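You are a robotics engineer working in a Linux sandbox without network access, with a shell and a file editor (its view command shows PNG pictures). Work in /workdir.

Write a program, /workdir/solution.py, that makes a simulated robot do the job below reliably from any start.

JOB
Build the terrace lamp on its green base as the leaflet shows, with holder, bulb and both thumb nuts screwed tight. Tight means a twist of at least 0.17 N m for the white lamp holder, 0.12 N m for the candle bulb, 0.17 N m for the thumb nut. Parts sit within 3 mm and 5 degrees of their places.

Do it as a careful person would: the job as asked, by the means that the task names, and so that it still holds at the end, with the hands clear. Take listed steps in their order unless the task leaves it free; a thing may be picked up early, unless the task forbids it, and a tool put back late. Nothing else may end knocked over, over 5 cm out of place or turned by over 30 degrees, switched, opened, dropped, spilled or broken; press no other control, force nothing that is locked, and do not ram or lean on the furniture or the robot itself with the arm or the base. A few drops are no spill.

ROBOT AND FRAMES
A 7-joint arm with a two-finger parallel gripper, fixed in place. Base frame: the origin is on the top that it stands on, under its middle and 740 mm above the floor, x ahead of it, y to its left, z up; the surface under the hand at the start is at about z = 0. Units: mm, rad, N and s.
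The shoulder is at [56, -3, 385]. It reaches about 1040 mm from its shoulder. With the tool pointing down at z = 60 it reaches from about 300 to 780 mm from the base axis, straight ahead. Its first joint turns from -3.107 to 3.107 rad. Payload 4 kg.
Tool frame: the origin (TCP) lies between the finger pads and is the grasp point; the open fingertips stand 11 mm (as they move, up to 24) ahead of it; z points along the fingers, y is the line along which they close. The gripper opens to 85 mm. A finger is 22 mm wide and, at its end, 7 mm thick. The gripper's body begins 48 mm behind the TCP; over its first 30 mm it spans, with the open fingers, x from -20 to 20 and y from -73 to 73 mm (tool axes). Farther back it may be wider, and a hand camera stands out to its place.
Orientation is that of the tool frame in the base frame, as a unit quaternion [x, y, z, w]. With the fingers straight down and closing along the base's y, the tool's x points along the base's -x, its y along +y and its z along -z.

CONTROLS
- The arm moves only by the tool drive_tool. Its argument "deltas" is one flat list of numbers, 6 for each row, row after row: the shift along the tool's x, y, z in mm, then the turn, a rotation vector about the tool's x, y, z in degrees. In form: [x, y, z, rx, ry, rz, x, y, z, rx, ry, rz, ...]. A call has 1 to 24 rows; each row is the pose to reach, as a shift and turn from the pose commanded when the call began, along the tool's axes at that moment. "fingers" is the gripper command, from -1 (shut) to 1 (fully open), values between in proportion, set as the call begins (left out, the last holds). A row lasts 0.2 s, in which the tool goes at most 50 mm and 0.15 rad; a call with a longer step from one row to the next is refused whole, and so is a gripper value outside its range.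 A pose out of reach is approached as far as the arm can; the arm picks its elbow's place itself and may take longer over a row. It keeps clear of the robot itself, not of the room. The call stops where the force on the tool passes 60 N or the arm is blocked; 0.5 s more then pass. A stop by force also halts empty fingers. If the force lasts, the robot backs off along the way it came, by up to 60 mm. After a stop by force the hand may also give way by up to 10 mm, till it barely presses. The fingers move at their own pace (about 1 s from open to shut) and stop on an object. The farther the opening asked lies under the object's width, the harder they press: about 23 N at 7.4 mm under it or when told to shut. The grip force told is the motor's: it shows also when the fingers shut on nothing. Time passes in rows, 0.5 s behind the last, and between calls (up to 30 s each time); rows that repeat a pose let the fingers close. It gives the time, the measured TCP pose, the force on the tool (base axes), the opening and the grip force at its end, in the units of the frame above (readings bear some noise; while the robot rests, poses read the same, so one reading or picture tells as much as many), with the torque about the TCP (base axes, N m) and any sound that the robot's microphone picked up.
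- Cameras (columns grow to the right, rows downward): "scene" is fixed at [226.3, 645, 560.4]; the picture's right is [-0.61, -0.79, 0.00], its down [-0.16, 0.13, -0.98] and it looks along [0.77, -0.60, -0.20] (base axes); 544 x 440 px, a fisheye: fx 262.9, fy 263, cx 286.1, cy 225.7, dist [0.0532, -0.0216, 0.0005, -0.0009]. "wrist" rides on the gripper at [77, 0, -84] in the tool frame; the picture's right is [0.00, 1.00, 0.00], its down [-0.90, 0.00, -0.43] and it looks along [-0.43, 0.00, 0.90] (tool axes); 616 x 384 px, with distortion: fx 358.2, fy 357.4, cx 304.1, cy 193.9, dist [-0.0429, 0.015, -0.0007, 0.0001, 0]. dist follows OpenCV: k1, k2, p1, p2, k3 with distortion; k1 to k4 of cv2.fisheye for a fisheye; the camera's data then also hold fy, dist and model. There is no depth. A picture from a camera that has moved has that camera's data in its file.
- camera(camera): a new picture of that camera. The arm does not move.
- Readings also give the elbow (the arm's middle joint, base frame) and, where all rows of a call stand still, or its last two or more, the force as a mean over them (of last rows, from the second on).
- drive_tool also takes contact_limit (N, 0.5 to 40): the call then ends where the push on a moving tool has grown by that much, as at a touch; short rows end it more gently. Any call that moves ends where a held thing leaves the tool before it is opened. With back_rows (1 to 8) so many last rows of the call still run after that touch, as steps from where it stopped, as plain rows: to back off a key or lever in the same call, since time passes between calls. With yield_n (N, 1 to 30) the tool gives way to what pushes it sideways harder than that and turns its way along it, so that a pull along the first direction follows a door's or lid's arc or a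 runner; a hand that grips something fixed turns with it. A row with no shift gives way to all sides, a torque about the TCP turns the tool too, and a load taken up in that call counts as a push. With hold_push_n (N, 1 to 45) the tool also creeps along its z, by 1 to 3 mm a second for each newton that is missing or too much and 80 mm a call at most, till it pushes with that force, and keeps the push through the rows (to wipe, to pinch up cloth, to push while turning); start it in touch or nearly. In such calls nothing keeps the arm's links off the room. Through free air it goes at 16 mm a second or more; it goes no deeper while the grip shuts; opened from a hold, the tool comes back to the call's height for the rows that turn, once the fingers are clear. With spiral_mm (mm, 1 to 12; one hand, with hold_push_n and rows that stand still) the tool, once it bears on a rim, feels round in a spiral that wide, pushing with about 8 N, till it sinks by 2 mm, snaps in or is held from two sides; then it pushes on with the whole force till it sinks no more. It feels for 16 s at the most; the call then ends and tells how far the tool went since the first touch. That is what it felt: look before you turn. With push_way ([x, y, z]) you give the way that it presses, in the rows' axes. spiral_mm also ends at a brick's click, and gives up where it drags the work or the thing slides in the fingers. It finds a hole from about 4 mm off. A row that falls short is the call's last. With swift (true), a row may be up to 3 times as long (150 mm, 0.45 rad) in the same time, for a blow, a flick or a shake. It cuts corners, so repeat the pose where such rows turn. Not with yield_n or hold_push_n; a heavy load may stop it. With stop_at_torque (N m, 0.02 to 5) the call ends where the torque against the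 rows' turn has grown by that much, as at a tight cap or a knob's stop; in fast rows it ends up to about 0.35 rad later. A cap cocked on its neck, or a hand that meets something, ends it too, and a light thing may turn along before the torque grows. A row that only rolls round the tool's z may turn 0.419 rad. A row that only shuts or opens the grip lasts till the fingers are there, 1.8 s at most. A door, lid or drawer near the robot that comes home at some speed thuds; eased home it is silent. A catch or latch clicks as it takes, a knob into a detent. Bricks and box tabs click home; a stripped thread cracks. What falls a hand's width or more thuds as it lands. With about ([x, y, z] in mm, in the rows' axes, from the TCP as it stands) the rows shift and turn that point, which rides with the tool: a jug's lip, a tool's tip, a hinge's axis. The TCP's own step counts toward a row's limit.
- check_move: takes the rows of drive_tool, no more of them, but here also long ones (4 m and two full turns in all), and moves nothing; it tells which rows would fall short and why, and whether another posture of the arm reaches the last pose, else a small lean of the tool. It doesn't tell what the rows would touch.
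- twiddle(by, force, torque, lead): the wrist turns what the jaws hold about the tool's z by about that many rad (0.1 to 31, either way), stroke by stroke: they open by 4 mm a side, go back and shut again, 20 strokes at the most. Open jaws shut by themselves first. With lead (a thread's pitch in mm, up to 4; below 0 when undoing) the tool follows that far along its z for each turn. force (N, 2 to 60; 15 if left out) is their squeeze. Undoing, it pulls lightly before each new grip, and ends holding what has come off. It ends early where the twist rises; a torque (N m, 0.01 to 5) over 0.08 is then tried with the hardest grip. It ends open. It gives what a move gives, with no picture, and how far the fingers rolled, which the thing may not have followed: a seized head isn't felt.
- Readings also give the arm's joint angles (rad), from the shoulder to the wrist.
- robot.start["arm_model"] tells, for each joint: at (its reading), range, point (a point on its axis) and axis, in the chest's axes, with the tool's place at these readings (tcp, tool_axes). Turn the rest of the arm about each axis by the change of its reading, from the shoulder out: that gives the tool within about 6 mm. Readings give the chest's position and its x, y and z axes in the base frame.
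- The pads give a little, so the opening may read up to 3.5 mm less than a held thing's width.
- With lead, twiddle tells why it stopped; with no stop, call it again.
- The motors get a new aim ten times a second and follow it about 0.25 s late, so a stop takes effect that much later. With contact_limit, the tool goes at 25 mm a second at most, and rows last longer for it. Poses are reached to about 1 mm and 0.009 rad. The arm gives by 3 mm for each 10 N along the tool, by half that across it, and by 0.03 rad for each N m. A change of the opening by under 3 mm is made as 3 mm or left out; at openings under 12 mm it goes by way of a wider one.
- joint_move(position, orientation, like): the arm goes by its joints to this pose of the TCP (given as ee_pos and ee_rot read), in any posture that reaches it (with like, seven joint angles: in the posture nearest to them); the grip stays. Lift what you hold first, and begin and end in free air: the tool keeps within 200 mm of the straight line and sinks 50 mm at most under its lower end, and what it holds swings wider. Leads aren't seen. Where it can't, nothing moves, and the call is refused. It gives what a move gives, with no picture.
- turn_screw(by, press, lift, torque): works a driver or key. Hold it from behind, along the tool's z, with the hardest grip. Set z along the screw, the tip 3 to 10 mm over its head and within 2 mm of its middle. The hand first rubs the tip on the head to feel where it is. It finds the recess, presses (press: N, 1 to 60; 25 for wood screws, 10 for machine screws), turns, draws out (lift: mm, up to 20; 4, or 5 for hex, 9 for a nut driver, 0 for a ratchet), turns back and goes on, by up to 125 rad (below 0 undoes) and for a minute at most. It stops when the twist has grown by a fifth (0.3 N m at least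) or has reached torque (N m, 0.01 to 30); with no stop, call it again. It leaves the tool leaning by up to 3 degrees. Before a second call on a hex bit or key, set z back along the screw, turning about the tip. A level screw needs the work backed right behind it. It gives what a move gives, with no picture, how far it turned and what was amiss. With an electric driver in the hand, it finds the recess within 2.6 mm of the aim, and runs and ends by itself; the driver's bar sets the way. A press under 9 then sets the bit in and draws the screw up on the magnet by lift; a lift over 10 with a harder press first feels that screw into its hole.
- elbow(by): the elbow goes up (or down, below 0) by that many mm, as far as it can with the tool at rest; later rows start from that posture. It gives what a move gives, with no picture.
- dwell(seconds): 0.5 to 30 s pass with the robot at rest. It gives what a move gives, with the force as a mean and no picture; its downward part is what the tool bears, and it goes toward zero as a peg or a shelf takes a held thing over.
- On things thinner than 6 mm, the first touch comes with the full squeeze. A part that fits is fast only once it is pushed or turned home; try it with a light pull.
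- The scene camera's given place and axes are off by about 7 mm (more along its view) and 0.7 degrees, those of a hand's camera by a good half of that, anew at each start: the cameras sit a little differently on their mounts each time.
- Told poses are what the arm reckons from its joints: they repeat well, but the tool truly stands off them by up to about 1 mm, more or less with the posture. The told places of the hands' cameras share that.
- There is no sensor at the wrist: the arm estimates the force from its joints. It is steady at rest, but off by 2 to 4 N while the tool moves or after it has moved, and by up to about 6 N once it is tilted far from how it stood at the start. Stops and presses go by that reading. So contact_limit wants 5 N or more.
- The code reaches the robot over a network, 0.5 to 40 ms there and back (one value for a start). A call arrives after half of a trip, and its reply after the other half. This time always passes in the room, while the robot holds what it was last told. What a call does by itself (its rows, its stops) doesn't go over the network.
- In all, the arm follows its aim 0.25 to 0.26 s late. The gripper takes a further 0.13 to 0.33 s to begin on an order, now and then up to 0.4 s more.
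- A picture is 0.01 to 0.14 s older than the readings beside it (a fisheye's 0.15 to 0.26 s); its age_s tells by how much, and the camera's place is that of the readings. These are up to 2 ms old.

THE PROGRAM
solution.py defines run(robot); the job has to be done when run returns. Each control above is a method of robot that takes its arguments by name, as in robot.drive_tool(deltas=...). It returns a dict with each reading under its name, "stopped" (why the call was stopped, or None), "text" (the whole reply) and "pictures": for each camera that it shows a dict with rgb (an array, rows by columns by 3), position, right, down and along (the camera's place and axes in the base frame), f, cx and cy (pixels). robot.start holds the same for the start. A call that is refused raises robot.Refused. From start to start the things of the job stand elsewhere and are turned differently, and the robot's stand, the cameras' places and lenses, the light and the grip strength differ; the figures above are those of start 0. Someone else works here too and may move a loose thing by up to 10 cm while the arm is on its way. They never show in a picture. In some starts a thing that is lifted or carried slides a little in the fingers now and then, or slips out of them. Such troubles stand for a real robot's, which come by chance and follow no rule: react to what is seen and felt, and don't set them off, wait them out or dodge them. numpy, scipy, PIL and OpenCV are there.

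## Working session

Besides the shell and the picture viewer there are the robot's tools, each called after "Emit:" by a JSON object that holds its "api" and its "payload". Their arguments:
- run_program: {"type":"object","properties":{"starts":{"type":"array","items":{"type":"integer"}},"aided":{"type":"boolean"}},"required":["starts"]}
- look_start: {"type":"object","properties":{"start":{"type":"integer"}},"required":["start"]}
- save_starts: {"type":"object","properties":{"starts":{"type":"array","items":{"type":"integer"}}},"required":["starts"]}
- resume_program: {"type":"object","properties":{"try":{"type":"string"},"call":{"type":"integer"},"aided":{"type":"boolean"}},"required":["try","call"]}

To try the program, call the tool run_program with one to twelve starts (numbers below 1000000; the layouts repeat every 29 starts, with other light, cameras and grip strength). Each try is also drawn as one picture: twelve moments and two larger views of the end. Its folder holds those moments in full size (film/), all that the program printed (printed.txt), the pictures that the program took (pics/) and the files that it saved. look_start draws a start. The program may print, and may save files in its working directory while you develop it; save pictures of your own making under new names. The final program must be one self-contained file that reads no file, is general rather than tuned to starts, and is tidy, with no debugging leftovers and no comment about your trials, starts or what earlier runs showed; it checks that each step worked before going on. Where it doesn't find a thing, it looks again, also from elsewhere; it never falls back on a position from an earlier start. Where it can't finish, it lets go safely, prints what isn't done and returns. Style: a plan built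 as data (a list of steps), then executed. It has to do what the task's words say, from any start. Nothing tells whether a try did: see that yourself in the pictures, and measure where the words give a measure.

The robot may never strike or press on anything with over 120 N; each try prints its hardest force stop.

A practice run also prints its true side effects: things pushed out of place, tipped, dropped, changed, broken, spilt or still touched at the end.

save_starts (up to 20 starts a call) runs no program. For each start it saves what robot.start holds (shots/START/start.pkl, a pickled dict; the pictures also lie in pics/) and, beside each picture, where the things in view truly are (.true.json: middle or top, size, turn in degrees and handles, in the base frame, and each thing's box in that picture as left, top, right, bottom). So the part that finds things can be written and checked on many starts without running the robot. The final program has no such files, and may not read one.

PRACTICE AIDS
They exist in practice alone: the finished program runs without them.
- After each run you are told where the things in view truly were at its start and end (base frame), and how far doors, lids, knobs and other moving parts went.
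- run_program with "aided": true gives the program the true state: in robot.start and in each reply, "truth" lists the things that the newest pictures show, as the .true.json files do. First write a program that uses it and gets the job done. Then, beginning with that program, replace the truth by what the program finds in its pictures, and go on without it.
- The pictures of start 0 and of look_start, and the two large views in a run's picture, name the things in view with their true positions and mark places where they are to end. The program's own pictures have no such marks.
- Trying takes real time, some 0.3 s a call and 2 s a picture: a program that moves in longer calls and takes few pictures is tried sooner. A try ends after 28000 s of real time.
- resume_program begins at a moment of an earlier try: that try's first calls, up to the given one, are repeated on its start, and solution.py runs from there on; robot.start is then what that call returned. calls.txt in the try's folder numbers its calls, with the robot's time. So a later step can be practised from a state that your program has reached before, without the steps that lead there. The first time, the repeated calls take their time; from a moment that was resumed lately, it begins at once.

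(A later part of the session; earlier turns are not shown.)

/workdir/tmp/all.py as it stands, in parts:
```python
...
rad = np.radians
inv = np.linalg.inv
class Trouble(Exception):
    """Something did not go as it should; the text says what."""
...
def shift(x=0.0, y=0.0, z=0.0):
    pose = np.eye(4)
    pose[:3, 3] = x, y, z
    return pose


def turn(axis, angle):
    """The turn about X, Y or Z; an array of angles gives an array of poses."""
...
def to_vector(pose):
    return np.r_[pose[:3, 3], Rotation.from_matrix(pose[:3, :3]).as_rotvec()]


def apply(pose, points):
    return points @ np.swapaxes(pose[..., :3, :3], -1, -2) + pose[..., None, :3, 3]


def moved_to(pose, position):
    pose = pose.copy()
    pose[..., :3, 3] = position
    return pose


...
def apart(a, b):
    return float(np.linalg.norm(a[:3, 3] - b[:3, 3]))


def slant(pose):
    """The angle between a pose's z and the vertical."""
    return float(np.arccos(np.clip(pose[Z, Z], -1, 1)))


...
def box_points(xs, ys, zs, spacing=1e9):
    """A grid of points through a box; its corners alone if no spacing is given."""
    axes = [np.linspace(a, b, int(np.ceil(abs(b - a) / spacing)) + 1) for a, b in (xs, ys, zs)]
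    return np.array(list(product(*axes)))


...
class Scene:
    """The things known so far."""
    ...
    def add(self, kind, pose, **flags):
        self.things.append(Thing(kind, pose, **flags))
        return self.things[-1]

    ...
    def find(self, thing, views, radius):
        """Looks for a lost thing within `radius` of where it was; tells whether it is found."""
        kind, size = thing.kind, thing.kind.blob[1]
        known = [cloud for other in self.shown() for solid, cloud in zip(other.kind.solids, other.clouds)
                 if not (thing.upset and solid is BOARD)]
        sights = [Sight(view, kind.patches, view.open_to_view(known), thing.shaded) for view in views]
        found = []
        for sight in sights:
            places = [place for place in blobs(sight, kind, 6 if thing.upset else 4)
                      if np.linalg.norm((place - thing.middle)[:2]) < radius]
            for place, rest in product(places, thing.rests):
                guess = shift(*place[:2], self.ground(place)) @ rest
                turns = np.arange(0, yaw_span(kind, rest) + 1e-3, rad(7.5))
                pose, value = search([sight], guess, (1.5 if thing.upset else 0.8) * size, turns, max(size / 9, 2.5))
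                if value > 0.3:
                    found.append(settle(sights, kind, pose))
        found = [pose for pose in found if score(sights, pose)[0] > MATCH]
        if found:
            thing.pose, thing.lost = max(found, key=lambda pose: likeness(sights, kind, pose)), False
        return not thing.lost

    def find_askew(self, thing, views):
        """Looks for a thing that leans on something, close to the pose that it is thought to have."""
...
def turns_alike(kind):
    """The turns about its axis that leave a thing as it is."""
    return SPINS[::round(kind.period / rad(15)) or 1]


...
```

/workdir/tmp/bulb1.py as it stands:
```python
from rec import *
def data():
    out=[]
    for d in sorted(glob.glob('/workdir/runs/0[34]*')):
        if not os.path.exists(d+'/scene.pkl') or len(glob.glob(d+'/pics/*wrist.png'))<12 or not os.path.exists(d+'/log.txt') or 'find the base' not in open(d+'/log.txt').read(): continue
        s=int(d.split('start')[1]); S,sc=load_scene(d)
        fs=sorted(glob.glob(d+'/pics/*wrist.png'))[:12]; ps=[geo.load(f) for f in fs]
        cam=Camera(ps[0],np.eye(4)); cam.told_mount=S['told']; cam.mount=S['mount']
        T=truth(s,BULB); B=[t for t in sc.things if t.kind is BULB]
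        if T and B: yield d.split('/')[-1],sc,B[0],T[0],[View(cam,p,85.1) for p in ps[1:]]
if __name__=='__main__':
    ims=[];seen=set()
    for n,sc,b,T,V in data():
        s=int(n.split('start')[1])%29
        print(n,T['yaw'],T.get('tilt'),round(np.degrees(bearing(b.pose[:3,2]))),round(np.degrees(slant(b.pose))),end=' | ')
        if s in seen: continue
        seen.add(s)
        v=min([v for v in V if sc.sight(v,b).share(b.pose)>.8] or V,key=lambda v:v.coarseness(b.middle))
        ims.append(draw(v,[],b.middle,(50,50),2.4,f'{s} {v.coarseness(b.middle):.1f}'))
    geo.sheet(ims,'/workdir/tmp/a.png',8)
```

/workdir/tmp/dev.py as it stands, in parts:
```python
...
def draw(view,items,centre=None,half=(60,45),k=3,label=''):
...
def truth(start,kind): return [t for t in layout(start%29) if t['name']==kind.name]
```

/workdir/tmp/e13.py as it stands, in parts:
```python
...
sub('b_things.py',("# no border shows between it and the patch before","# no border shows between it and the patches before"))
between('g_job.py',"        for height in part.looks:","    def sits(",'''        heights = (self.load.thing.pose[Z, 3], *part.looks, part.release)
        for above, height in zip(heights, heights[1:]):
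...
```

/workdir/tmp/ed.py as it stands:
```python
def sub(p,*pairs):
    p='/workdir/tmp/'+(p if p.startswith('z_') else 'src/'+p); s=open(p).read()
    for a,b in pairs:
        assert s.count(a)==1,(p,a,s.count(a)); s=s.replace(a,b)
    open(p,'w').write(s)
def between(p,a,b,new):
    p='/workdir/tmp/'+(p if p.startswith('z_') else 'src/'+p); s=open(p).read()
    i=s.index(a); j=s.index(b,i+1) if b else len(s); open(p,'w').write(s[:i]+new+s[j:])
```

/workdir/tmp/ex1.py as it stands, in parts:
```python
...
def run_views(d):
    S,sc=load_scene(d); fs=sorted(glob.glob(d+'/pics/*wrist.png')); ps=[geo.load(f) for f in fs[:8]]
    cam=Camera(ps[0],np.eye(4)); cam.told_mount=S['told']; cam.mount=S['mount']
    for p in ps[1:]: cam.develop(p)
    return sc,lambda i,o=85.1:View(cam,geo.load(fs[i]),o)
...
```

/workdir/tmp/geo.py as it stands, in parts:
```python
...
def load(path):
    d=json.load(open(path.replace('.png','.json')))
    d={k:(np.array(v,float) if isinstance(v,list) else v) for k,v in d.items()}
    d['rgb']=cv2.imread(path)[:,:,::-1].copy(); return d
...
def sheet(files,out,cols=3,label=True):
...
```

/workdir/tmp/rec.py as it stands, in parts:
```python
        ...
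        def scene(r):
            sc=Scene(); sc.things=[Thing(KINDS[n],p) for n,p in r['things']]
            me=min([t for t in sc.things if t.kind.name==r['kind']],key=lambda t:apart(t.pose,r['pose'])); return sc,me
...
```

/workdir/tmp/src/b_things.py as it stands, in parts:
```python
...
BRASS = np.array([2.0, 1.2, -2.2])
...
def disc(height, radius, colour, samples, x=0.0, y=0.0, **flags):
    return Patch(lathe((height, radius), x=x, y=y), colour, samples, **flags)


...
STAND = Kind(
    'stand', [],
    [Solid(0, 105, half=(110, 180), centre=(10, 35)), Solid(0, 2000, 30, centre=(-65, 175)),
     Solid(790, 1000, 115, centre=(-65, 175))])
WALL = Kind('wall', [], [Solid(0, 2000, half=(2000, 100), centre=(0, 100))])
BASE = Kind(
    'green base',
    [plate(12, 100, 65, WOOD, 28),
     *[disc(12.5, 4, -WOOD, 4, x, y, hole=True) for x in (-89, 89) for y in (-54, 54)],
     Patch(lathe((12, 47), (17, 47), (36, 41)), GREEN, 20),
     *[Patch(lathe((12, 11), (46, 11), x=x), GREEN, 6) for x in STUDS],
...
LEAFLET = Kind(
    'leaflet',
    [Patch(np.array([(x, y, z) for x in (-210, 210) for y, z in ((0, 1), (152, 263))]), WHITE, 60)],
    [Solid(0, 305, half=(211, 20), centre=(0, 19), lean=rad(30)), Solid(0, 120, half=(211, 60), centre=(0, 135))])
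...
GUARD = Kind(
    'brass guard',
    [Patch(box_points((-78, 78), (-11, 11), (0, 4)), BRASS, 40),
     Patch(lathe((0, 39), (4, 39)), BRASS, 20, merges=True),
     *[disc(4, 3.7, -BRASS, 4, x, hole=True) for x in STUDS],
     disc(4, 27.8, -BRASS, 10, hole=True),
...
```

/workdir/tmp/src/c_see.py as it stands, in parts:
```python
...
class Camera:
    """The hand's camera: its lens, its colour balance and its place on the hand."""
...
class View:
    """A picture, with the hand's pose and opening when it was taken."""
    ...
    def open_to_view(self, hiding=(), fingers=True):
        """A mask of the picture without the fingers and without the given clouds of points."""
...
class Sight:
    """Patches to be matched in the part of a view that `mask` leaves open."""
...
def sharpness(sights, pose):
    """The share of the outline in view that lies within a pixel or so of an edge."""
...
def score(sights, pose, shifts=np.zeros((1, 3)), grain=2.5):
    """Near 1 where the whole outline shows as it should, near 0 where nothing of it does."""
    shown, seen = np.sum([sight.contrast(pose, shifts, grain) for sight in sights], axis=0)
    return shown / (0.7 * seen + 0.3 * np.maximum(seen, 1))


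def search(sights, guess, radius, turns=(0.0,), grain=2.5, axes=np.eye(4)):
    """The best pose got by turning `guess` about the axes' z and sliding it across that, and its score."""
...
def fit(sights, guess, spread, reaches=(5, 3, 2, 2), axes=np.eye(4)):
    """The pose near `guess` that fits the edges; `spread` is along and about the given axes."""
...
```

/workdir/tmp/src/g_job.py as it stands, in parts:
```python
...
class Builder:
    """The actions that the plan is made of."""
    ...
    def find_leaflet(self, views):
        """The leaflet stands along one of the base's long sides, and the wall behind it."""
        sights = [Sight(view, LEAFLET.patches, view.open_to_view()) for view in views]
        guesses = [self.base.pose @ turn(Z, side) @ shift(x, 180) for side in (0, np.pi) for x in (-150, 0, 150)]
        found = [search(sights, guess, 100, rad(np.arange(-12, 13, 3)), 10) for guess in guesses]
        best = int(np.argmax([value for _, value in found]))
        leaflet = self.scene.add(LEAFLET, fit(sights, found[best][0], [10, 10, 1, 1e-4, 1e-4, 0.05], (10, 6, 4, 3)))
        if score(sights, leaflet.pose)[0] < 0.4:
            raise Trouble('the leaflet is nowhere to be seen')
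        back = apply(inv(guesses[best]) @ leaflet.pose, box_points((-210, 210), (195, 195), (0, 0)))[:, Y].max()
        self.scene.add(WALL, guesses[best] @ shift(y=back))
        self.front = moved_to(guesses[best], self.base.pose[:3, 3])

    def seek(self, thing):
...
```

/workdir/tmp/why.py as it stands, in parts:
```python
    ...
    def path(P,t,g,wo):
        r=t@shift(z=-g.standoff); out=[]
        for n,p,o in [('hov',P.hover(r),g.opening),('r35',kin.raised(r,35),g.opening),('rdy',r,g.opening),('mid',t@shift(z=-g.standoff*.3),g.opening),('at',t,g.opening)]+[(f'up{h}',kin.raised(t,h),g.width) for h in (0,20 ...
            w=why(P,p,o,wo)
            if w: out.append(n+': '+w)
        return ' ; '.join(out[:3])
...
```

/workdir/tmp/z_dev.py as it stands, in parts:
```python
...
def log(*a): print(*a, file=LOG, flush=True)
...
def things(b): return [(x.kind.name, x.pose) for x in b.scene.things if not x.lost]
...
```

View /workdir/runs/052_start296/film.png

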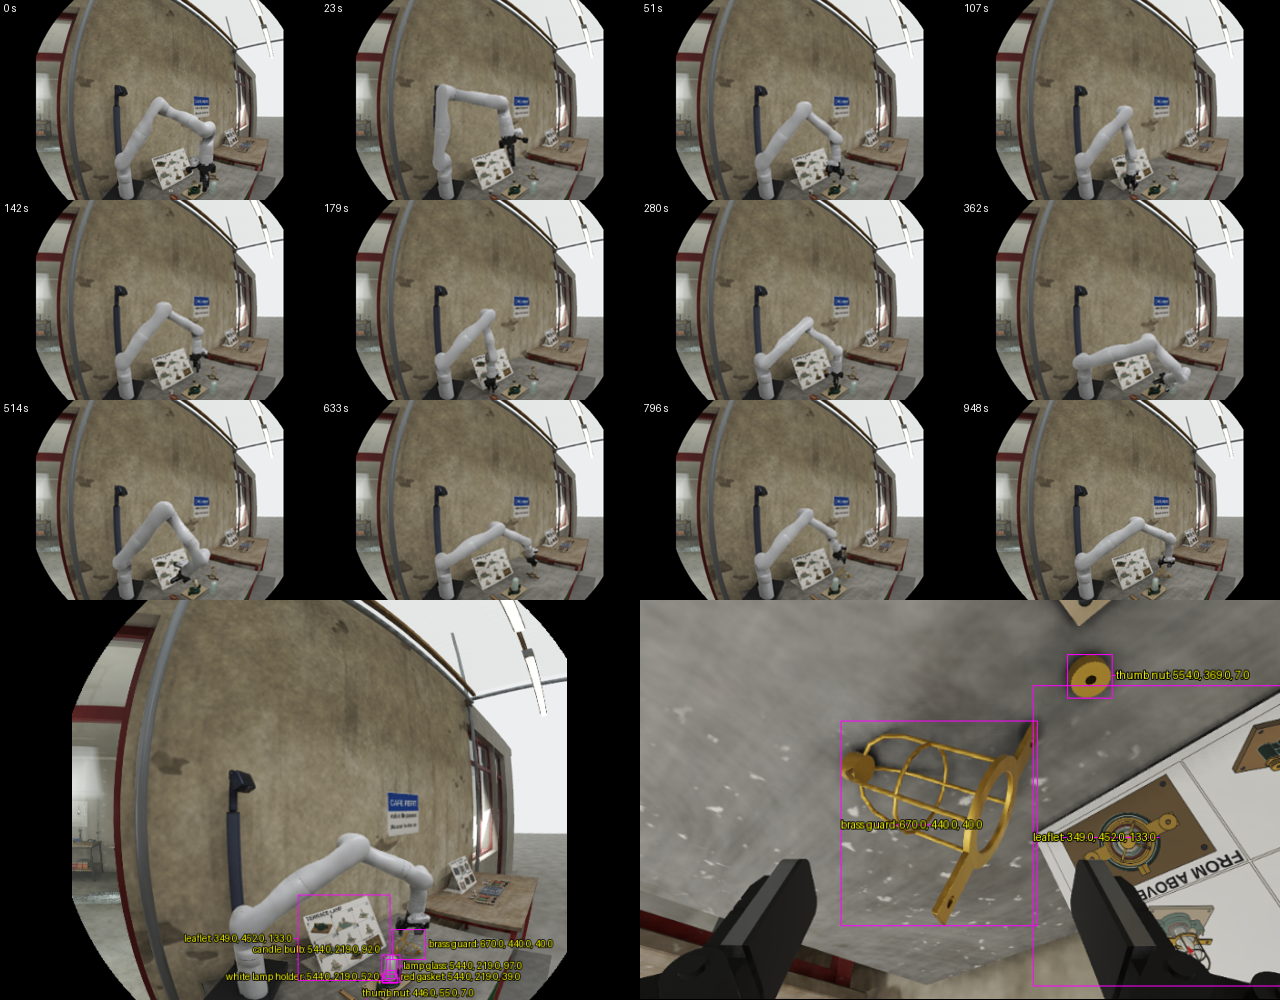

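View /workdir/runs/052_start300/film.png

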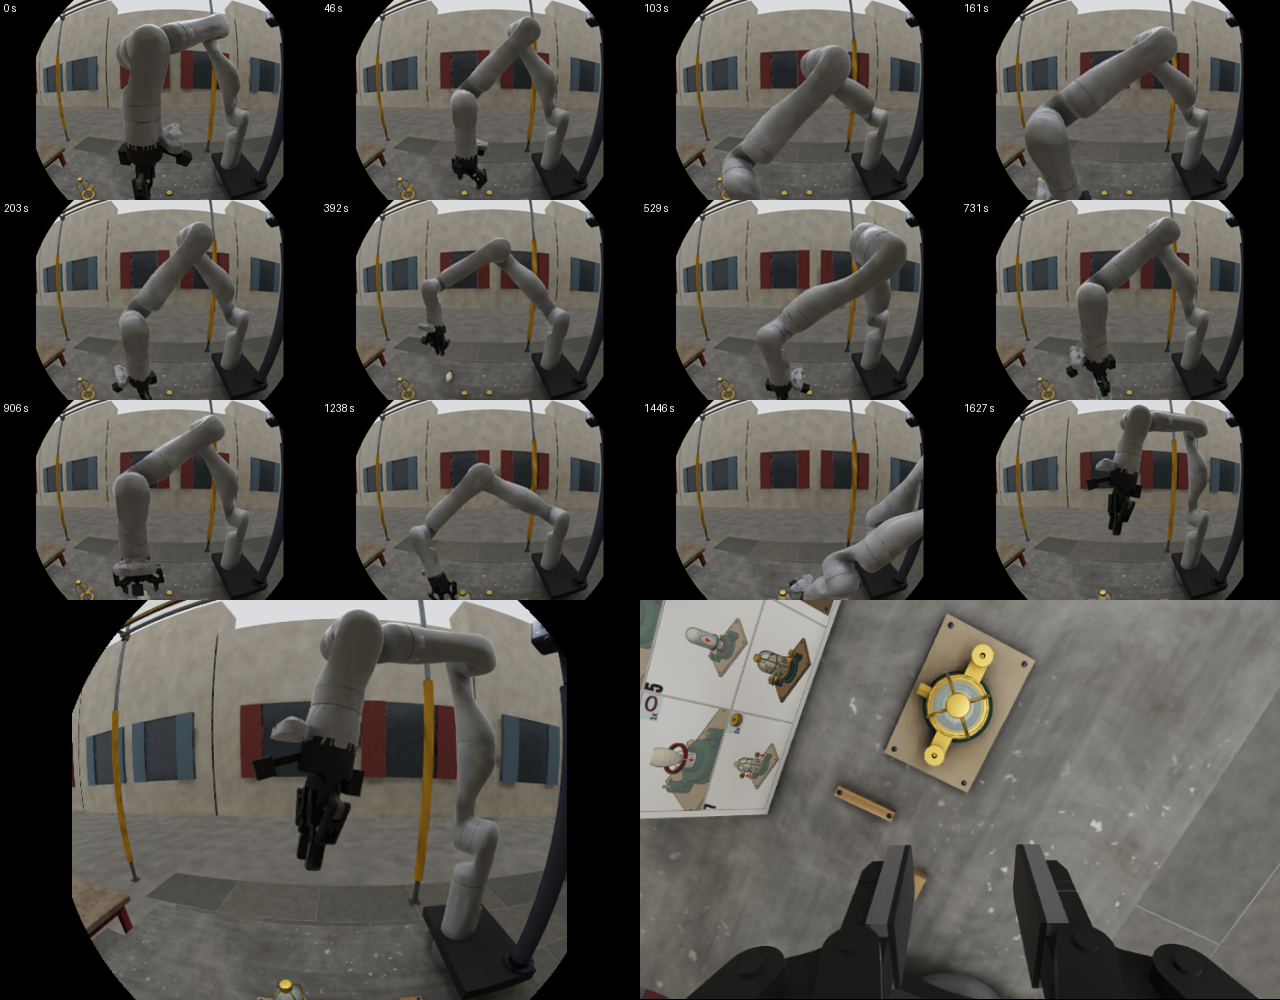

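```bash
cd /workdir/tmp; tail -5 ../runs/052_start300/log.txt; grep -n "glass" -A12 ../runs/052_start301/log.txt | sed -n 18,40p | cut -c1-200; cat surv.py; python - <<'E'
import glob,cv2,geo
fs=sorted(glob.glob('/workdir/runs/052_start297/pics/*wrist.png'))[1:9]+sorted(glob.glob('/workdir/runs/052_start298/pics/*wrist.png'))[1:9]
geo.sheet([cv2.resize(cv2.imread(f),None,fx=.65,fy=.65,interpolation=cv2.INTER_AREA) for f in fs],'/workdir/tmp/a.png',4)
E
```

```text
== screw the second thumb nut tight c729 t1353.3 cpu148
  reach thumb nut [422.3 219.6  78.7] lean 25 q [ 0.5  0.8  0.   2.4  0.1 -0.5  0. ] c729
   reached 
   inspect p129 [-0.1 -0.3  1.8  0.1 -0. ] 0.7 1.0 []
== take the hand away c921 t1619.0 cpu149
62-   load p64 c302 w54.9 [-0.  -0.1  0. ] [-0.5 -0.  -0. ] at [138.6 101.3  -0.4] 0.3 err [ 0.7 -0.3 -1.2] tilt 0
63:   DROP lamp glass rise from [138.5 100.5  80. ] c306
64:   TROUBLE the lamp glass has slipped out c310 p65 w0.0 ['mount', 'lower', 'carry_over', 'check_load']
65:== stand the glass on the gasket c318 t699.4 cpu62
66:   examined upset lamp glass 0 err [ 0.9 -0.9 -0.5] tilt 0 p69
67:  reach lamp glass [   1.9 -524.9   70. ] lean 0 q [-1.7  0.9  0.   1.6  0.   0.6  0.1] c327
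68-   reached err [ 1.  -1.5 -0.5] tilt 0
69-   load p72 c339 w54.9 [-0.  -0.1  0. ] [-0.6  0.  -0. ] at [138.  100.5   0.2] 0.4 err [ 1.1 -0.4 -0.6] tilt 0
70-   load p73 c344 w54.9 [-0.   0.1 -0. ] [ 0.1  0.  -0.1] at [ -0.1   0.5 159.6] 0.3 err [ 1.1 -0.5 -0.2] tilt 0
71-   load p74 c348 w54.9 [-0.  0. -0.] [ 0.1  0.  -0.1] at [  0.   -0.7 159.6] 0.3 err [ 1.  -0.2 -0.3] tilt 0
72-   load p75 c352 w54.9 [-0.   0.1 -0. ] [ 0.1  0.  -0.1] at [ -0.3   0.3 139.9] 0.3 err [ 0.2 -0.8 -0.9] tilt 0
73-   load p76 c356 w54.9 [-0.1  0.   0. ] [ 0.1  0.1 -0.1] at [-0.8 -0.3 60.6] 0.2 err [ 1.1 -0.9 -0.2] tilt 0
74-   [358] drive_tool stop: stopped in row 24: the force on the tool changed by as much as was ask   [-0.5, 0.1, -1.3] 
75-   load p77 c360 w54.2 [-0.3 -0.1  0. ] [-0.2  0.4 -0.1] at [ 0.2 -0.  40.7] 0.2 err [-0.4  1.5 -6.2] tilt 1
76-   inspect p78 [-0.6  0.6 -1.6  0.3  0.3] 0.63 1.0 [([170.0, -552.0, 97.0], 0)]
77:== put the guard over the glass and the studs c365 t766.5 cpu67
78-  reach brass guard [  25.3 -320.   140. ] lean 0 q [-1.7  0.5  0.   2.3  0.   0.3 -0.7] c365
79-   reached err [ 1.1 -0.  -0.5] tilt 0
80-   load p81 c377 w23.6 [ 0.4 -0.7 -0.1] [-0.1 -0.8  0. ] at [266.4 -60.1   0.4] 0.3 err [ 0.8 -0.2 -0.5] tilt 0
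81-   DROP brass guard rise from [266.9 -60.4  80.3] c381
82-   TROUBLE the brass guard has slipped out c387 p82 w0.0 ['mount', 'lower', 'carry_over', 'check_load']
83:== put the guard over the glass and the studs c395 t817.7 cpu76
84-   inspect p84 [-0. -0. -0. -0.  0.] 0.0 0.44 []
from bulb1 import *
from ex1 import run_views
from plan import scenes
for s,d in scenes().items():
    if s<9 or not os.path.exists(d+'/log.txt') or 'find the base' not in open(d+'/log.txt').read(): continue
    sc,V=run_views(d); n=int(re.search(r'load p(\d+)|examined.* p(\d+)',open(d+'/log.txt').read()+' load p14')[1] or 14)
    V=[V(i) for i in range(1,min(12,len(glob.glob(d+'/pics/*wrist.png'))))]
    base=sc.things[1]; w=[t for t in sc.things if t.kind is WALL][0]; front=moved_to(w.pose,base.pose[:3,3]); old=sc.things[4:]; del sc.things[4:]; out=[]
    for kind in (GUARD, BLOCK, BATTEN, GASKET, HOLDER, NUT, NUT, BULB, LAMP_GLASS):
        th=Thing(kind,front@shift(y=-120),True,True)
        if sc.find(th,V,WORKSPACE):
            sc.things.append(th); T=truth(s,kind); c=apply(th.pose,np.array([[0,0,kind.solids[-1].high/2]]))[0]
            e=min(np.linalg.norm((c-t['centre'])[:2]) for t in T) if T else min([apart(o.pose,th.pose) for o in old if o.kind is kind] or [-1])
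            S=[sc.sight(v,th) for v in V]
            if e>2.5 or kind is LAMP_GLASS or score(S,th.pose)[0]<.7: out.append(f"{kind.name.split()[-1]} {e:.1f} s{score(S,th.pose)[0]:.2f}")
        else: out.append(kind.name+' MISSING')
    print(s,out,flush=True)
```

View /workdir/tmp/a.png

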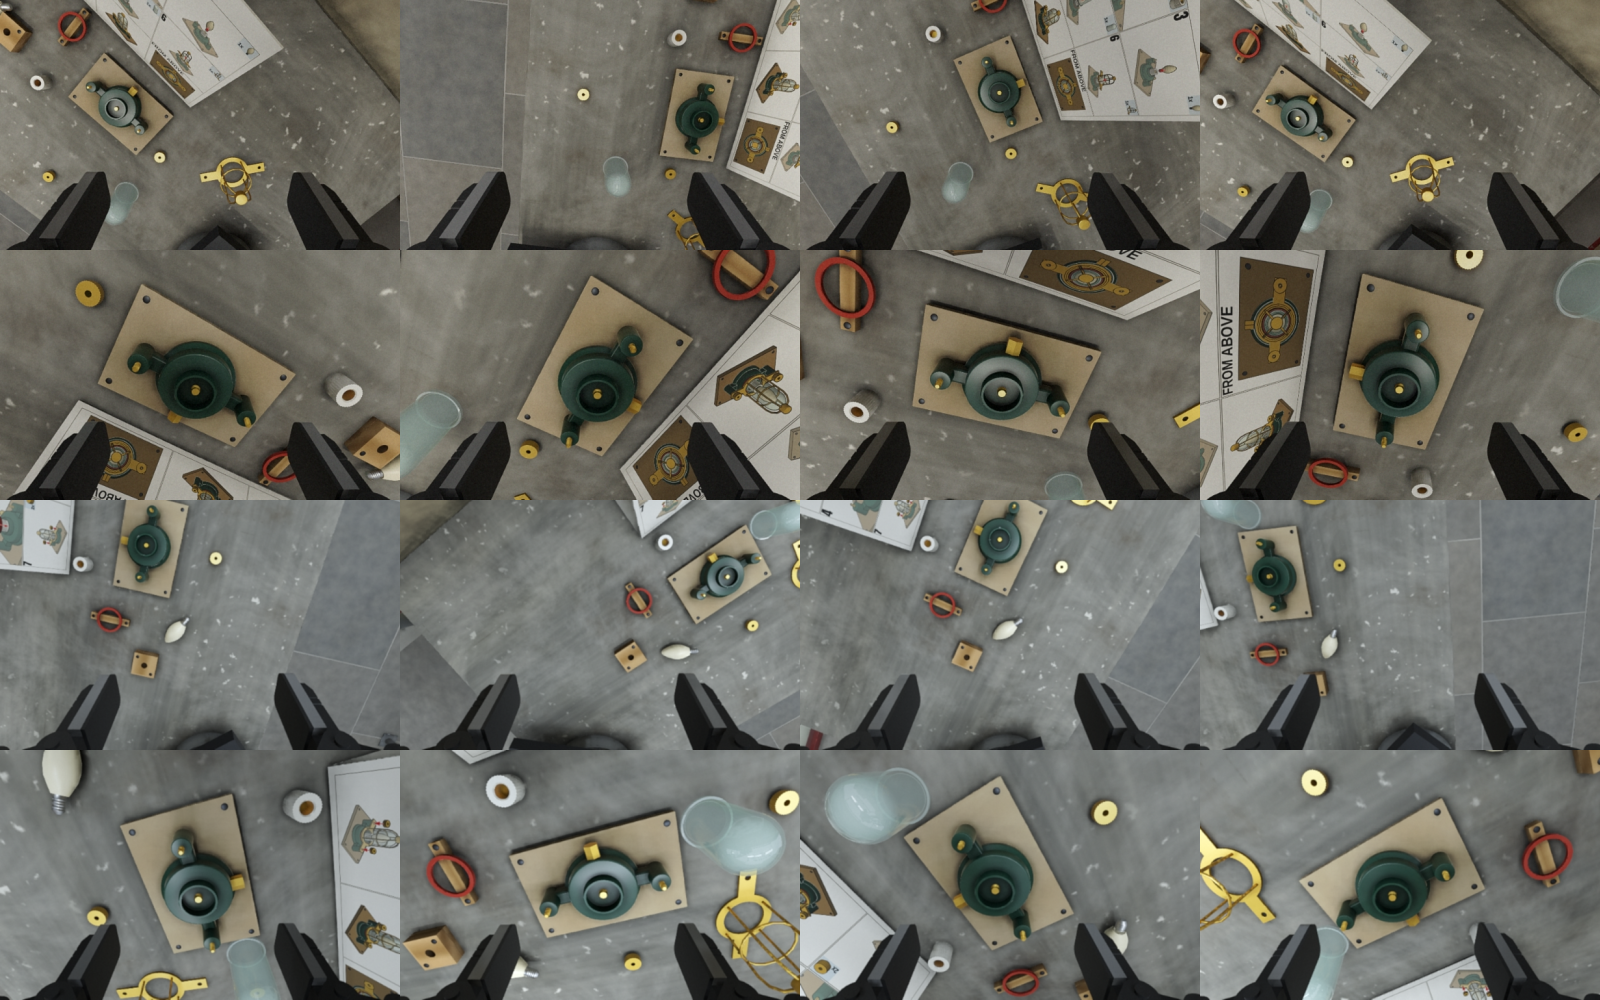

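```bash
cd /workdir/tmp; cat ex1.py | head -30; cat > leaf1.py <<'E'
from rec import *
import pickle
for d in sorted(sum([glob.glob('/workdir/runs/'+p+'*') for p in sys.argv[1:]],[])):
    if not os.path.exists(d+'/scene.pkl') or 'find the base' not in open(d+'/log.txt').read(): continue
    S=pickle.load(open(d+'/scene.pkl','rb')); T=dict(S['things'][::-1])
    fs=sorted(glob.glob(d+'/pics/*wrist.png')); ps=[geo.load(f) for f in fs[:9]]
    cam=Camera(ps[0],np.eye(4)); cam.told_mount=S['told']; cam.mount=S['mount']
    V=[View(cam,p,85.1) for p in ps[1:]]; base=T[BASE.name]
    sights=[Sight(v,LEAFLET.patches,v.open_to_view()) for v in V]
    guesses=[base@turn(Z,side)@shift(x,180) for side in (0,np.pi) for x in (-150,0,150)]
    found=[search(sights,g,100,rad(np.arange(-12,13,3)),10) for g in guesses]; best=int(np.argmax([v for _,v in found]))
    p=fit(sights,found[best][0],[10,10,1,1e-4,1e-4,0.05],(10,6,4,3))
    t=truth(int(d.split('start')[1]),LEAFLET)
    print(d[14:],np.round([v for _,v in found],2),'fit',round(score(sights,p)[0],2),'coarse',round(score(sights,p,grain=10)[0],2),'sharp',round(sharpness(sights,p),2),'kept',round(score(sights,T['leaflet'])[0],2),round(apart(p,T['leaflet']),1),vec if 0 else to_vector(inv(guesses[best//3*3+1])@p)[[0,1,5]].round(2),flush=True)
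E
export OMP_NUM_THREADS=1; python leaf1.py 052 049 > o1.txt & python leaf1.py 051 > o2.txt; wait; cat o1.txt o2.txt; python rec.py 052_start301 "pic in (76,77,78)" 3 "(170,130)"
```

```text
from rec import *
def run_views(d):
    S,sc=load_scene(d); fs=sorted(glob.glob(d+'/pics/*wrist.png')); ps=[geo.load(f) for f in fs[:8]]
    cam=Camera(ps[0],np.eye(4)); cam.told_mount=S['told']; cam.mount=S['mount']
    for p in ps[1:]: cam.develop(p)
    return sc,lambda i,o=85.1:View(cam,geo.load(fs[i]),o)
if __name__=='__main__':
  ims=[]
  for d in sorted(glob.glob('/workdir/runs/048*')):
    m=re.search(r'examined.* p(\d+)',open(d+'/log.txt').read())
    if not m: continue
    sc,V=run_views(d); i=int(m[1]); V=[V(i-1,44),V(i,44)]; b=[t for t in sc.things if t.kind is BULB][0]; sc.things=[t for t in sc.things if t.kind not in (BULB,HOLDER)]
    T=truth(int(d.split('start')[1]),BULB)[0]
    known=[c for t in sc.shown() for c in t.clouds]; S=[Sight(v,BULB.patches,v.open_to_view(known)) for v in V]; out=[]
    for rest in BULB.rests:
        place=min(blobs(S[0],BULB,4),key=lambda p:np.linalg.norm(p-b.middle))
        p=settle(S,BULB,search(S[:1],shift(*place[:2])@rest,17.6,np.arange(0,np.pi+1e-3,rad(7.5)))[0])
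        out.append((round(np.linalg.norm(apply(p,np.array([[0,0,42.]]))[0]-T['centre'])+abs(np.degrees(slant(p))-T['tilt'])),round(float(score(S,p)[0]),2),round(float(sharpness(S,p)),2)))
        if d.endswith('225'): ims+=[draw(v,[(BULB.patches,p,s.mask)],b.middle,(75,75),3) for v,s in zip(V,S)]
    print(d[-3:],sorted(out))
  geo.sheet(ims,'/workdir/tmp/a.png',4)
049_start233 [0.48 0.58 0.35 0.35 0.35 0.43] fit 0.5 coarse 0.29 sharp 0.26 kept 0.5 0.0 [37.15 10.3   0.06]
049_start236 [0.36 0.34 0.32 0.52 0.87 0.68] fit 0.97 coarse 0.69 sharp 0.76 kept 0.97 0.0 [53.48 36.85  0.08]
049_start237 [0.32 0.31 0.31 0.45 0.68 0.65] fit 0.69 coarse 0.58 sharp 0.54 kept 0.69 0.0 [73.96 11.3   0.04]
049_start240 [0.3  0.34 0.28 0.3  0.57 0.56] fit 0.59 coarse 0.55 sharp 0.44 kept 0.59 0.0 [109.88  -0.59   0.03]
049_start243 [0.38 0.49 0.34 0.28 0.27 0.35] fit 0.64 coarse 0.29 sharp 0.56 kept 0.64 0.0 [-14.93  21.72  -0.1 ]
049_start245 [0.78 0.71 0.56 0.29 0.3  0.37] fit 0.56 coarse 0.61 sharp 0.25 kept 0.56 0.0 [-204.98  -18.22    0.04]
052_start296 [0.56 0.87 0.74 0.43 0.33 0.31] fit 0.97 coarse 0.76 sharp 0.73 kept 0.97 0.0 [27.7  27.35  0.03]
052_start297 [0.29 0.32 0.36 0.7  0.66 0.35] fit 0.22 coarse 0.56 sharp 0.13 kept 0.9 24.7 [-76.15 -52.12   0.09]
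052_start298 [0.31 0.31 0.28 0.34 0.7  0.71] fit 0.12 coarse 0.52 sharp 0.17 kept 0.69 17.9 [120.66  15.36   0.14]
052_start299 [0.39 0.96 0.88 0.28 0.26 0.27] fit 0.97 coarse 0.76 sharp 0.77 kept 0.97 0.0 [ 92.27 -21.85   0.1 ]
052_start300 [0.36 0.39 0.35 0.82 0.78 0.53] fit 0.99 coarse 0.64 sharp 0.71 kept 0.99 0.0 [-52.87  14.08   0.04]
052_start301 [0.51 0.56 0.31 0.27 0.23 0.35] fit 0.67 coarse 0.35 sharp 0.66 kept 0.67 0.0 [-14.35  21.67  -0.1 ]
051_start210 [0.31 0.31 0.39 0.71 0.55 0.31] fit 0.89 coarse 0.62 sharp 0.73 kept 0.89 0.0 [-95.38 -67.68  -0.03]
051_start220 [0.57 0.8  0.72 0.3  0.27 0.33] fit 0.9 coarse 0.71 sharp 0.7 kept 0.9 0.0 [65.12  2.19 -0.03]
051_start221 [0.76 0.81 0.44 0.3  0.46 0.35] fit 0.98 coarse 0.66 sharp 0.63 kept 0.98 0.0 [-59.48  23.5   -0.02]
051_start225 [0.34 0.38 0.36 0.75 0.83 0.62] fit 0.97 coarse 0.64 sharp 0.75 kept 0.97 0.0 [-33.75   0.8    0.06]
051_start290 [0.42 0.49 0.3  0.3  0.29 0.34] fit 0.74 coarse 0.33 sharp 0.55 kept 0.74 0.0 [-114.09   21.95   -0.15]
051_start291 [0.5  0.64 0.41 0.28 0.31 0.39] fit 0.87 coarse 0.51 sharp 0.53 kept 0.87 0.0 [18.67  8.72  0.06]
051_start292 [0.53 0.72 0.42 0.28 0.32 0.34] fit 0.88 coarse 0.44 sharp 0.63 kept 0.88 0.0 [-32.5   38.24  -0.  ]
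051_start293 [0.68 0.7  0.48 0.35 0.32 0.29] fit 0.91 coarse 0.54 sharp 0.52 kept 0.91 0.0 [-53.08  29.75  -0.14]
051_start294 [0.58 0.87 0.77 0.35 0.28 0.33] fit 0.94 coarse 0.75 sharp 0.75 kept 0.94 0.0 [53.12 37.23  0.08]
051_start295 [0.36 0.36 0.3  0.39 0.66 0.61] fit 0.67 coarse 0.64 sharp 0.6 kept 0.67 0.0 [74.56 12.54  0.05]
```

View /workdir/tmp/a.png

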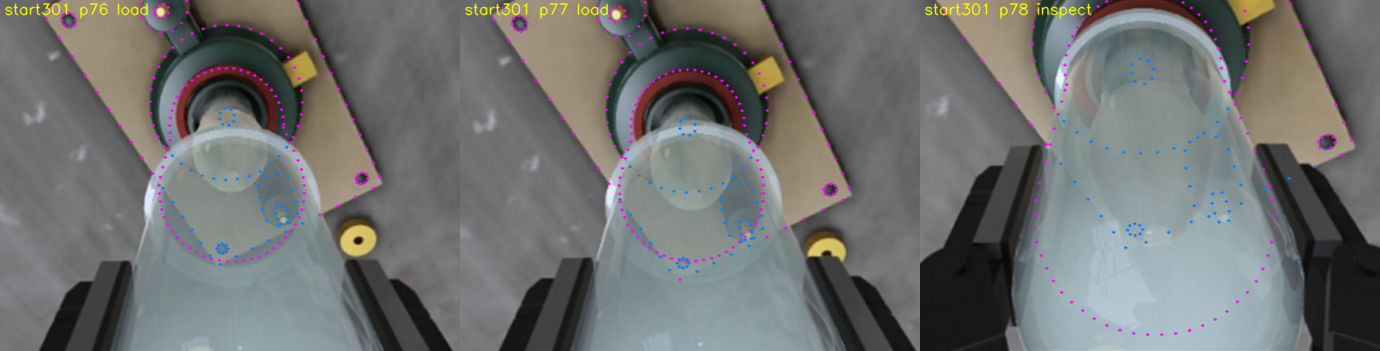

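```bash
cd /workdir/tmp; ls ../runs/052_start301/pics | wc -l; ls ../runs/052_start301/pics | sed -n 1,6p;  ls ../runs/052_start301/pics | tail -4; python - <<'E'
s=open('leaf1.py').read()
a=s.index("    found=["); 
s=s[:a]+'''    t0=time.time(); P=[]
    for g in guesses:
        p=search(sights,g,100,rad(np.arange(-12,13,3)),6)[0]
        P.append(fit(sights,p,[10,10,1,1e-4,1e-4,0.05],(10,6,4,3,2)))
    sc=[score(sights,p)[0] for p in P]; best=int(np.argmax(sc)); p=P[best]
    print(d[14:],np.round(sc,2),'sharp',round(sharpness(sights,p),2),'kept',round(score(sights,T['leaflet'])[0],2),round(apart(p,T['leaflet']),1),to_vector(inv(guesses[best//3*3+1])@p)[[0,1,5]].round(2),round(time.time()-t0),flush=True)
'''
open('leaf2.py','w').write(s)
E
export OMP_NUM_THREADS=1; python leaf2.py 052 049 > o1.txt & python leaf2.py 051 > o2.txt; wait; cat o1.txt o2.txt
```

```text
272
000_scene.json
000_scene.png
000_wrist.json
000_wrist.png
005_wrist.json
005_wrist.png
826_wrist.json
826_wrist.png
829_wrist.json
829_wrist.png
049_start233 [0.41 0.78 0.5  0.2  0.21 0.25] sharp 0.49 kept 0.5 18.6 [18.59  9.57  0.06] 3
049_start236 [0.12 0.13 0.13 0.28 0.96 0.51] sharp 0.69 kept 0.97 1.1 [53.15 37.24  0.08] 3
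049_start237 [0.22 0.23 0.15 0.32 0.69 0.66] sharp 0.52 kept 0.69 0.7 [73.83 11.83  0.04] 3
049_start240 [0.17 0.24 0.18 0.2  0.6  0.58] sharp 0.4 kept 0.59 3.6 [109.94   2.94   0.06] 3
049_start243 [0.39 0.65 0.29 0.12 0.14 0.12] sharp 0.48 kept 0.64 2.7 [-15.08  24.32  -0.12] 3
049_start245 [0.47 0.95 0.56 0.13 0.19 0.14] sharp 0.56 kept 0.56 226.3 [21.03 -5.98  0.08] 3
052_start296 [0.6  0.95 0.57 0.32 0.14 0.11] sharp 0.62 kept 0.97 1.8 [26.53 27.75  0.03] 3
052_start297 [0.12 0.14 0.16 0.89 0.89 0.17] sharp 0.66 kept 0.9 1.3 [-94.99 -67.71  -0.03] 3
052_start298 [0.2  0.21 0.17 0.25 0.71 0.69] sharp 0.51 kept 0.69 2.9 [110.78   3.53   0.07] 3
052_start299 [0.49 0.96 0.96 0.26 0.17 0.16] sharp 0.74 kept 0.97 0.7 [ 92.32 -21.61   0.1 ] 3
052_start300 [0.12 0.23 0.16 0.98 0.98 0.31] sharp 0.66 kept 0.99 1.1 [-53.33  14.12   0.03] 3
052_start301 [0.47 0.67 0.38 0.15 0.13 0.16] sharp 0.64 kept 0.67 0.5 [-14.45  22.13  -0.1 ] 3
051_start210 [0.15 0.2  0.19 0.89 0.89 0.28] sharp 0.6 kept 0.89 1.1 [-95.48 -67.46  -0.04] 3
051_start220 [0.3  0.87 0.87 0.11 0.15 0.12] sharp 0.66 kept 0.9 0.9 [65.06  2.73 -0.03] 3
051_start221 [0.91 0.91 0.59 0.18 0.22 0.34] sharp 0.52 kept 0.98 1.9 [-58.55  24.03  -0.02] 3
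051_start225 [0.2  0.24 0.2  0.98 0.96 0.66] sharp 0.66 kept 0.97 2.0 [-34.56   1.57   0.06] 3
051_start290 [0.72 0.72 0.21 0.12 0.13 0.23] sharp 0.5 kept 0.74 1.1 [-114.14   22.77   -0.16] 3
051_start291 [0.59 0.86 0.48 0.17 0.22 0.25] sharp 0.49 kept 0.87 1.2 [18.81  9.54  0.06] 3
051_start292 [0.52 0.83 0.33 0.11 0.13 0.13] sharp 0.51 kept 0.88 2.0 [-31.4   39.27   0.  ] 3
051_start293 [0.53 0.88 0.65 0.19 0.15 0.18] sharp 0.43 kept 0.91 1.6 [-53.28  30.64  -0.13] 3
051_start294 [0.47 0.93 0.59 0.19 0.17 0.15] sharp 0.73 kept 0.94 0.5 [53.   37.48  0.08] 3
051_start295 [0.25 0.28 0.15 0.24 0.67 0.67] sharp 0.54 kept 0.67 2.2 [74.9  14.68  0.06] 3
```

```bash
cd /workdir/tmp; python - <<'E'
from ed import *
sub('g_job.py',("""        guesses = [self.base.pose @ turn(Z, side) @ shift(x, 180) for side in (0, np.pi) for x in (-150, 0, 150)]
        found = [search(sights, guess, 100, rad(np.arange(-12, 13, 3)), 10) for guess in guesses]
        best = int(np.argmax([value for _, value in found]))
        leaflet = self.scene.add(LEAFLET, fit(sights, found[best][0], [10, 10, 1, 1e-4, 1e-4, 0.05], (10, 6, 4, 3)))
        if score(sights, leaflet.pose)[0] < 0.4:
            raise Trouble('the leaflet is nowhere to be seen')
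        back = apply(inv(guesses[best]) @ leaflet.pose, box_points((-210, 210), (195, 195), (0, 0)))[:, Y].max()
        self.scene.add(WALL, guesses[best] @ shift(y=back))
        self.front = moved_to(guesses[best], self.base.pose[:3, 3])
""","""        found = []
        for front, x in product(self.base.pose @ turns_alike(BASE), (-160, -80, 0, 80, 160)):
            pose = search(sights, front @ shift(x, 170), 85, rad(np.arange(-12, 13, 3)), 6)[0]
            pose = fit(sights, pose, [10, 10, 1, 1e-4, 1e-4, 0.05], (10, 6, 4, 3, 2))
            found.append((score(sights, pose)[0], front, pose))
        value, self.front, pose = max(found, key=lambda item: item[0])
        if value < 0.45:
            raise Trouble('the leaflet is nowhere to be seen')
        back = apply(inv(self.front) @ pose, box_points((-210, 210), (195, 195), (0, 0)))[:, Y].max()
        self.scene.add(LEAFLET, pose)
        self.scene.add(WALL, self.front @ shift(y=back))
"""))
s=open('leaf1.py').read()
a=s.index("    sights=["); 
s=s[:a]+'''    b=Builder.__new__(Builder); b.scene=Scene(); b.base=b.scene.add(BASE,base)
    try: b.find_leaflet(V)
    except Trouble as e: print(d[14:],e); continue
    p=b.scene.things[2].pose; sights=[Sight(v,LEAFLET.patches,v.open_to_view()) for v in V]; n=int(d.split('start')[1]); t=truth(n,LEAFLET)
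    print(d[14:],n%29,round(score(sights,p)[0],2),round(apart(p,T['leaflet'])),t and round(np.linalg.norm((apply(p,np.array([[0,76,0]]))[0]-t[0]['centre'])[:2])),to_vector(inv(b.front)@p)[[0,1,5]].round(2),flush=True)
'''
open('leaf3.py','w').write(s)
E
export OMP_NUM_THREADS=1; python leaf3.py 052 049 051 > o1.txt 2>&1 & python leaf3.py 048 047 046 045 044 043 042 041 040 > o2.txt 2>&1; wait; cat o1.txt o2.txt | awk '{printf "%s | ", $0; if (NR%2==0) print ""}'
```

```text
049_start233 1 0.78 19 [] [ 18.39 189.56   0.06] | 049_start236 4 0.96 1 20 [ 53.14 217.16   0.08] | 
049_start237 5 0.67 1 [] [ 74.02 192.21   0.04] | 049_start240 8 0.58 3 [] [110.01 182.2    0.04] | 
049_start243 11 0.65 1 [] [-15.07 202.92  -0.11] | 049_start245 13 0.95 226 [] [ 20.92 173.95   0.08] | 
051_start210 7 0.9 1 20 [-95.47 112.51  -0.04] | 051_start220 17 0.87 1 19 [ 65.08 182.59  -0.03] | 
051_start221 18 0.91 2 [] [-58.54 204.04  -0.02] | 051_start225 22 0.96 2 20 [-34.44 181.58   0.06] | 
051_start290 0 0.66 3 16 [-114.14  204.83   -0.16] | 051_start291 1 0.85 1 [] [ 18.94 189.66   0.06] | 
051_start292 2 0.86 2 19 [-31.95 219.09  -0.  ] | 051_start293 3 0.9 2 18 [-53.27 210.58  -0.13] | 
051_start294 4 0.93 0 19 [ 53.   217.46   0.08] | 051_start295 5 0.67 0 [] [ 74.57 192.87   0.05] | 
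052_start296 6 0.96 2 [] [ 26.58 207.74   0.03] | 052_start297 7 0.89 1 21 [-94.99 112.26  -0.03] | 
052_start298 8 0.69 0 [] [110.67 180.74   0.05] | 052_start299 9 0.96 1 [] [ 92.36 158.39   0.1 ] | 
052_start300 10 0.98 1 [] [-53.31 194.13   0.03] | 052_start301 11 0.67 1 [] [-14.41 202.6   -0.11] | 
044_start17 17 0.9 1 18 [ 64.92 182.98  -0.03] | 044_start18 18 0.91 2 [] [-58.26 204.43  -0.02] | 
044_start19 19 0.78 0 [] [-66.6  199.65   0.03] | 044_start20 20 0.91 1 18 [ -8.35 192.88   0.06] | 
044_start21 21 0.95 3 [] [ 62.6  184.14   0.03] | 044_start22 22 0.88 2 20 [-33.87 181.49   0.07] | 
044_start23 23 0.98 1 [] [127.83 189.93   0.05] | 044_start24 24 0.94 2 [] [-83.81 156.03   0.19] | 
047_start17 17 0.94 1 18 [ 64.91 182.75  -0.03] | 047_start18 18 0.91 2 [] [-58.25 204.26  -0.02] | 
047_start21 21 0.93 2 [] [ 62.31 184.08   0.03] | 047_start25 25 0.63 0 [] [ 43.08 208.98   0.15] | 
047_start26 26 0.75 1 [] [ 59.84 176.68  -0.01] | 047_start27 27 0.94 2 19 [-30.02 156.56   0.06] | 
047_start28 28 0.97 2 [] [-21.96 212.7   -0.12] | 048_start206 3 0.79 1 18 [-54.31 209.37  -0.14] | 
048_start208 5 0.62 0 [] [ 75.   193.98   0.06] | 048_start209 6 0.94 1 [] [ 26.78 207.09   0.03] | 
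048_start210 7 0.89 1 20 [-95.46 112.87  -0.04] | 048_start220 17 0.84 1 18 [ 64.85 183.17  -0.03] | 
048_start221 18 0.9 1 [] [-58.71 204.3   -0.02] | 048_start225 22 0.95 2 20 [-34.73 181.93   0.06] | 
048_start228 25 0.66 1 [] [ 43.14 209.16   0.15] | 048_start229 26 0.84 1 [] [ 58.48 176.76  -0.03] | 
048_start231 28 0.98 2 [] [-22.28 212.35  -0.12] | 
```

```bash
cd /workdir/tmp; cat > hoop.py <<'E'
from ex1 import *
d='/workdir/runs/052_start296'; sc,V=run_views(d); n=len(glob.glob(d+'/pics/*wrist.png'))
Vs=[V(i) for i in (n-3,n-2,n-1)]
th=[t for t in sc.things if t.kind is GUARD][0]; sc.things=[t for t in sc.things if t.kind in (GUARD,BASE,LEAFLET,STAND,WALL)]
th.pose=shift(670,440); th.lost=th.upset=True; sc.find(th,Vs,150); sc.find_askew(th,Vs); print(th.lost,np.degrees(slant(th.pose)),th.pose)
P=[disc(h,r,BRASS,40,hole=True) for h,r in ((50,33.5),(60,33.5),(70,33.5))]
geo.sheet([draw(v,[(P+GUARD.patches[-1:],th.pose)],th.middle,(110,110),2.4) for v in Vs],'a.png',3)
E
python hoop.py
```

```text
False 119.00003676171144 [[ -0.46  -0.19   0.87 615.11]
 [ -0.23   0.97   0.09 434.57]
 [ -0.86  -0.16  -0.48  70.94]
 [  0.     0.     0.     1.  ]]
```

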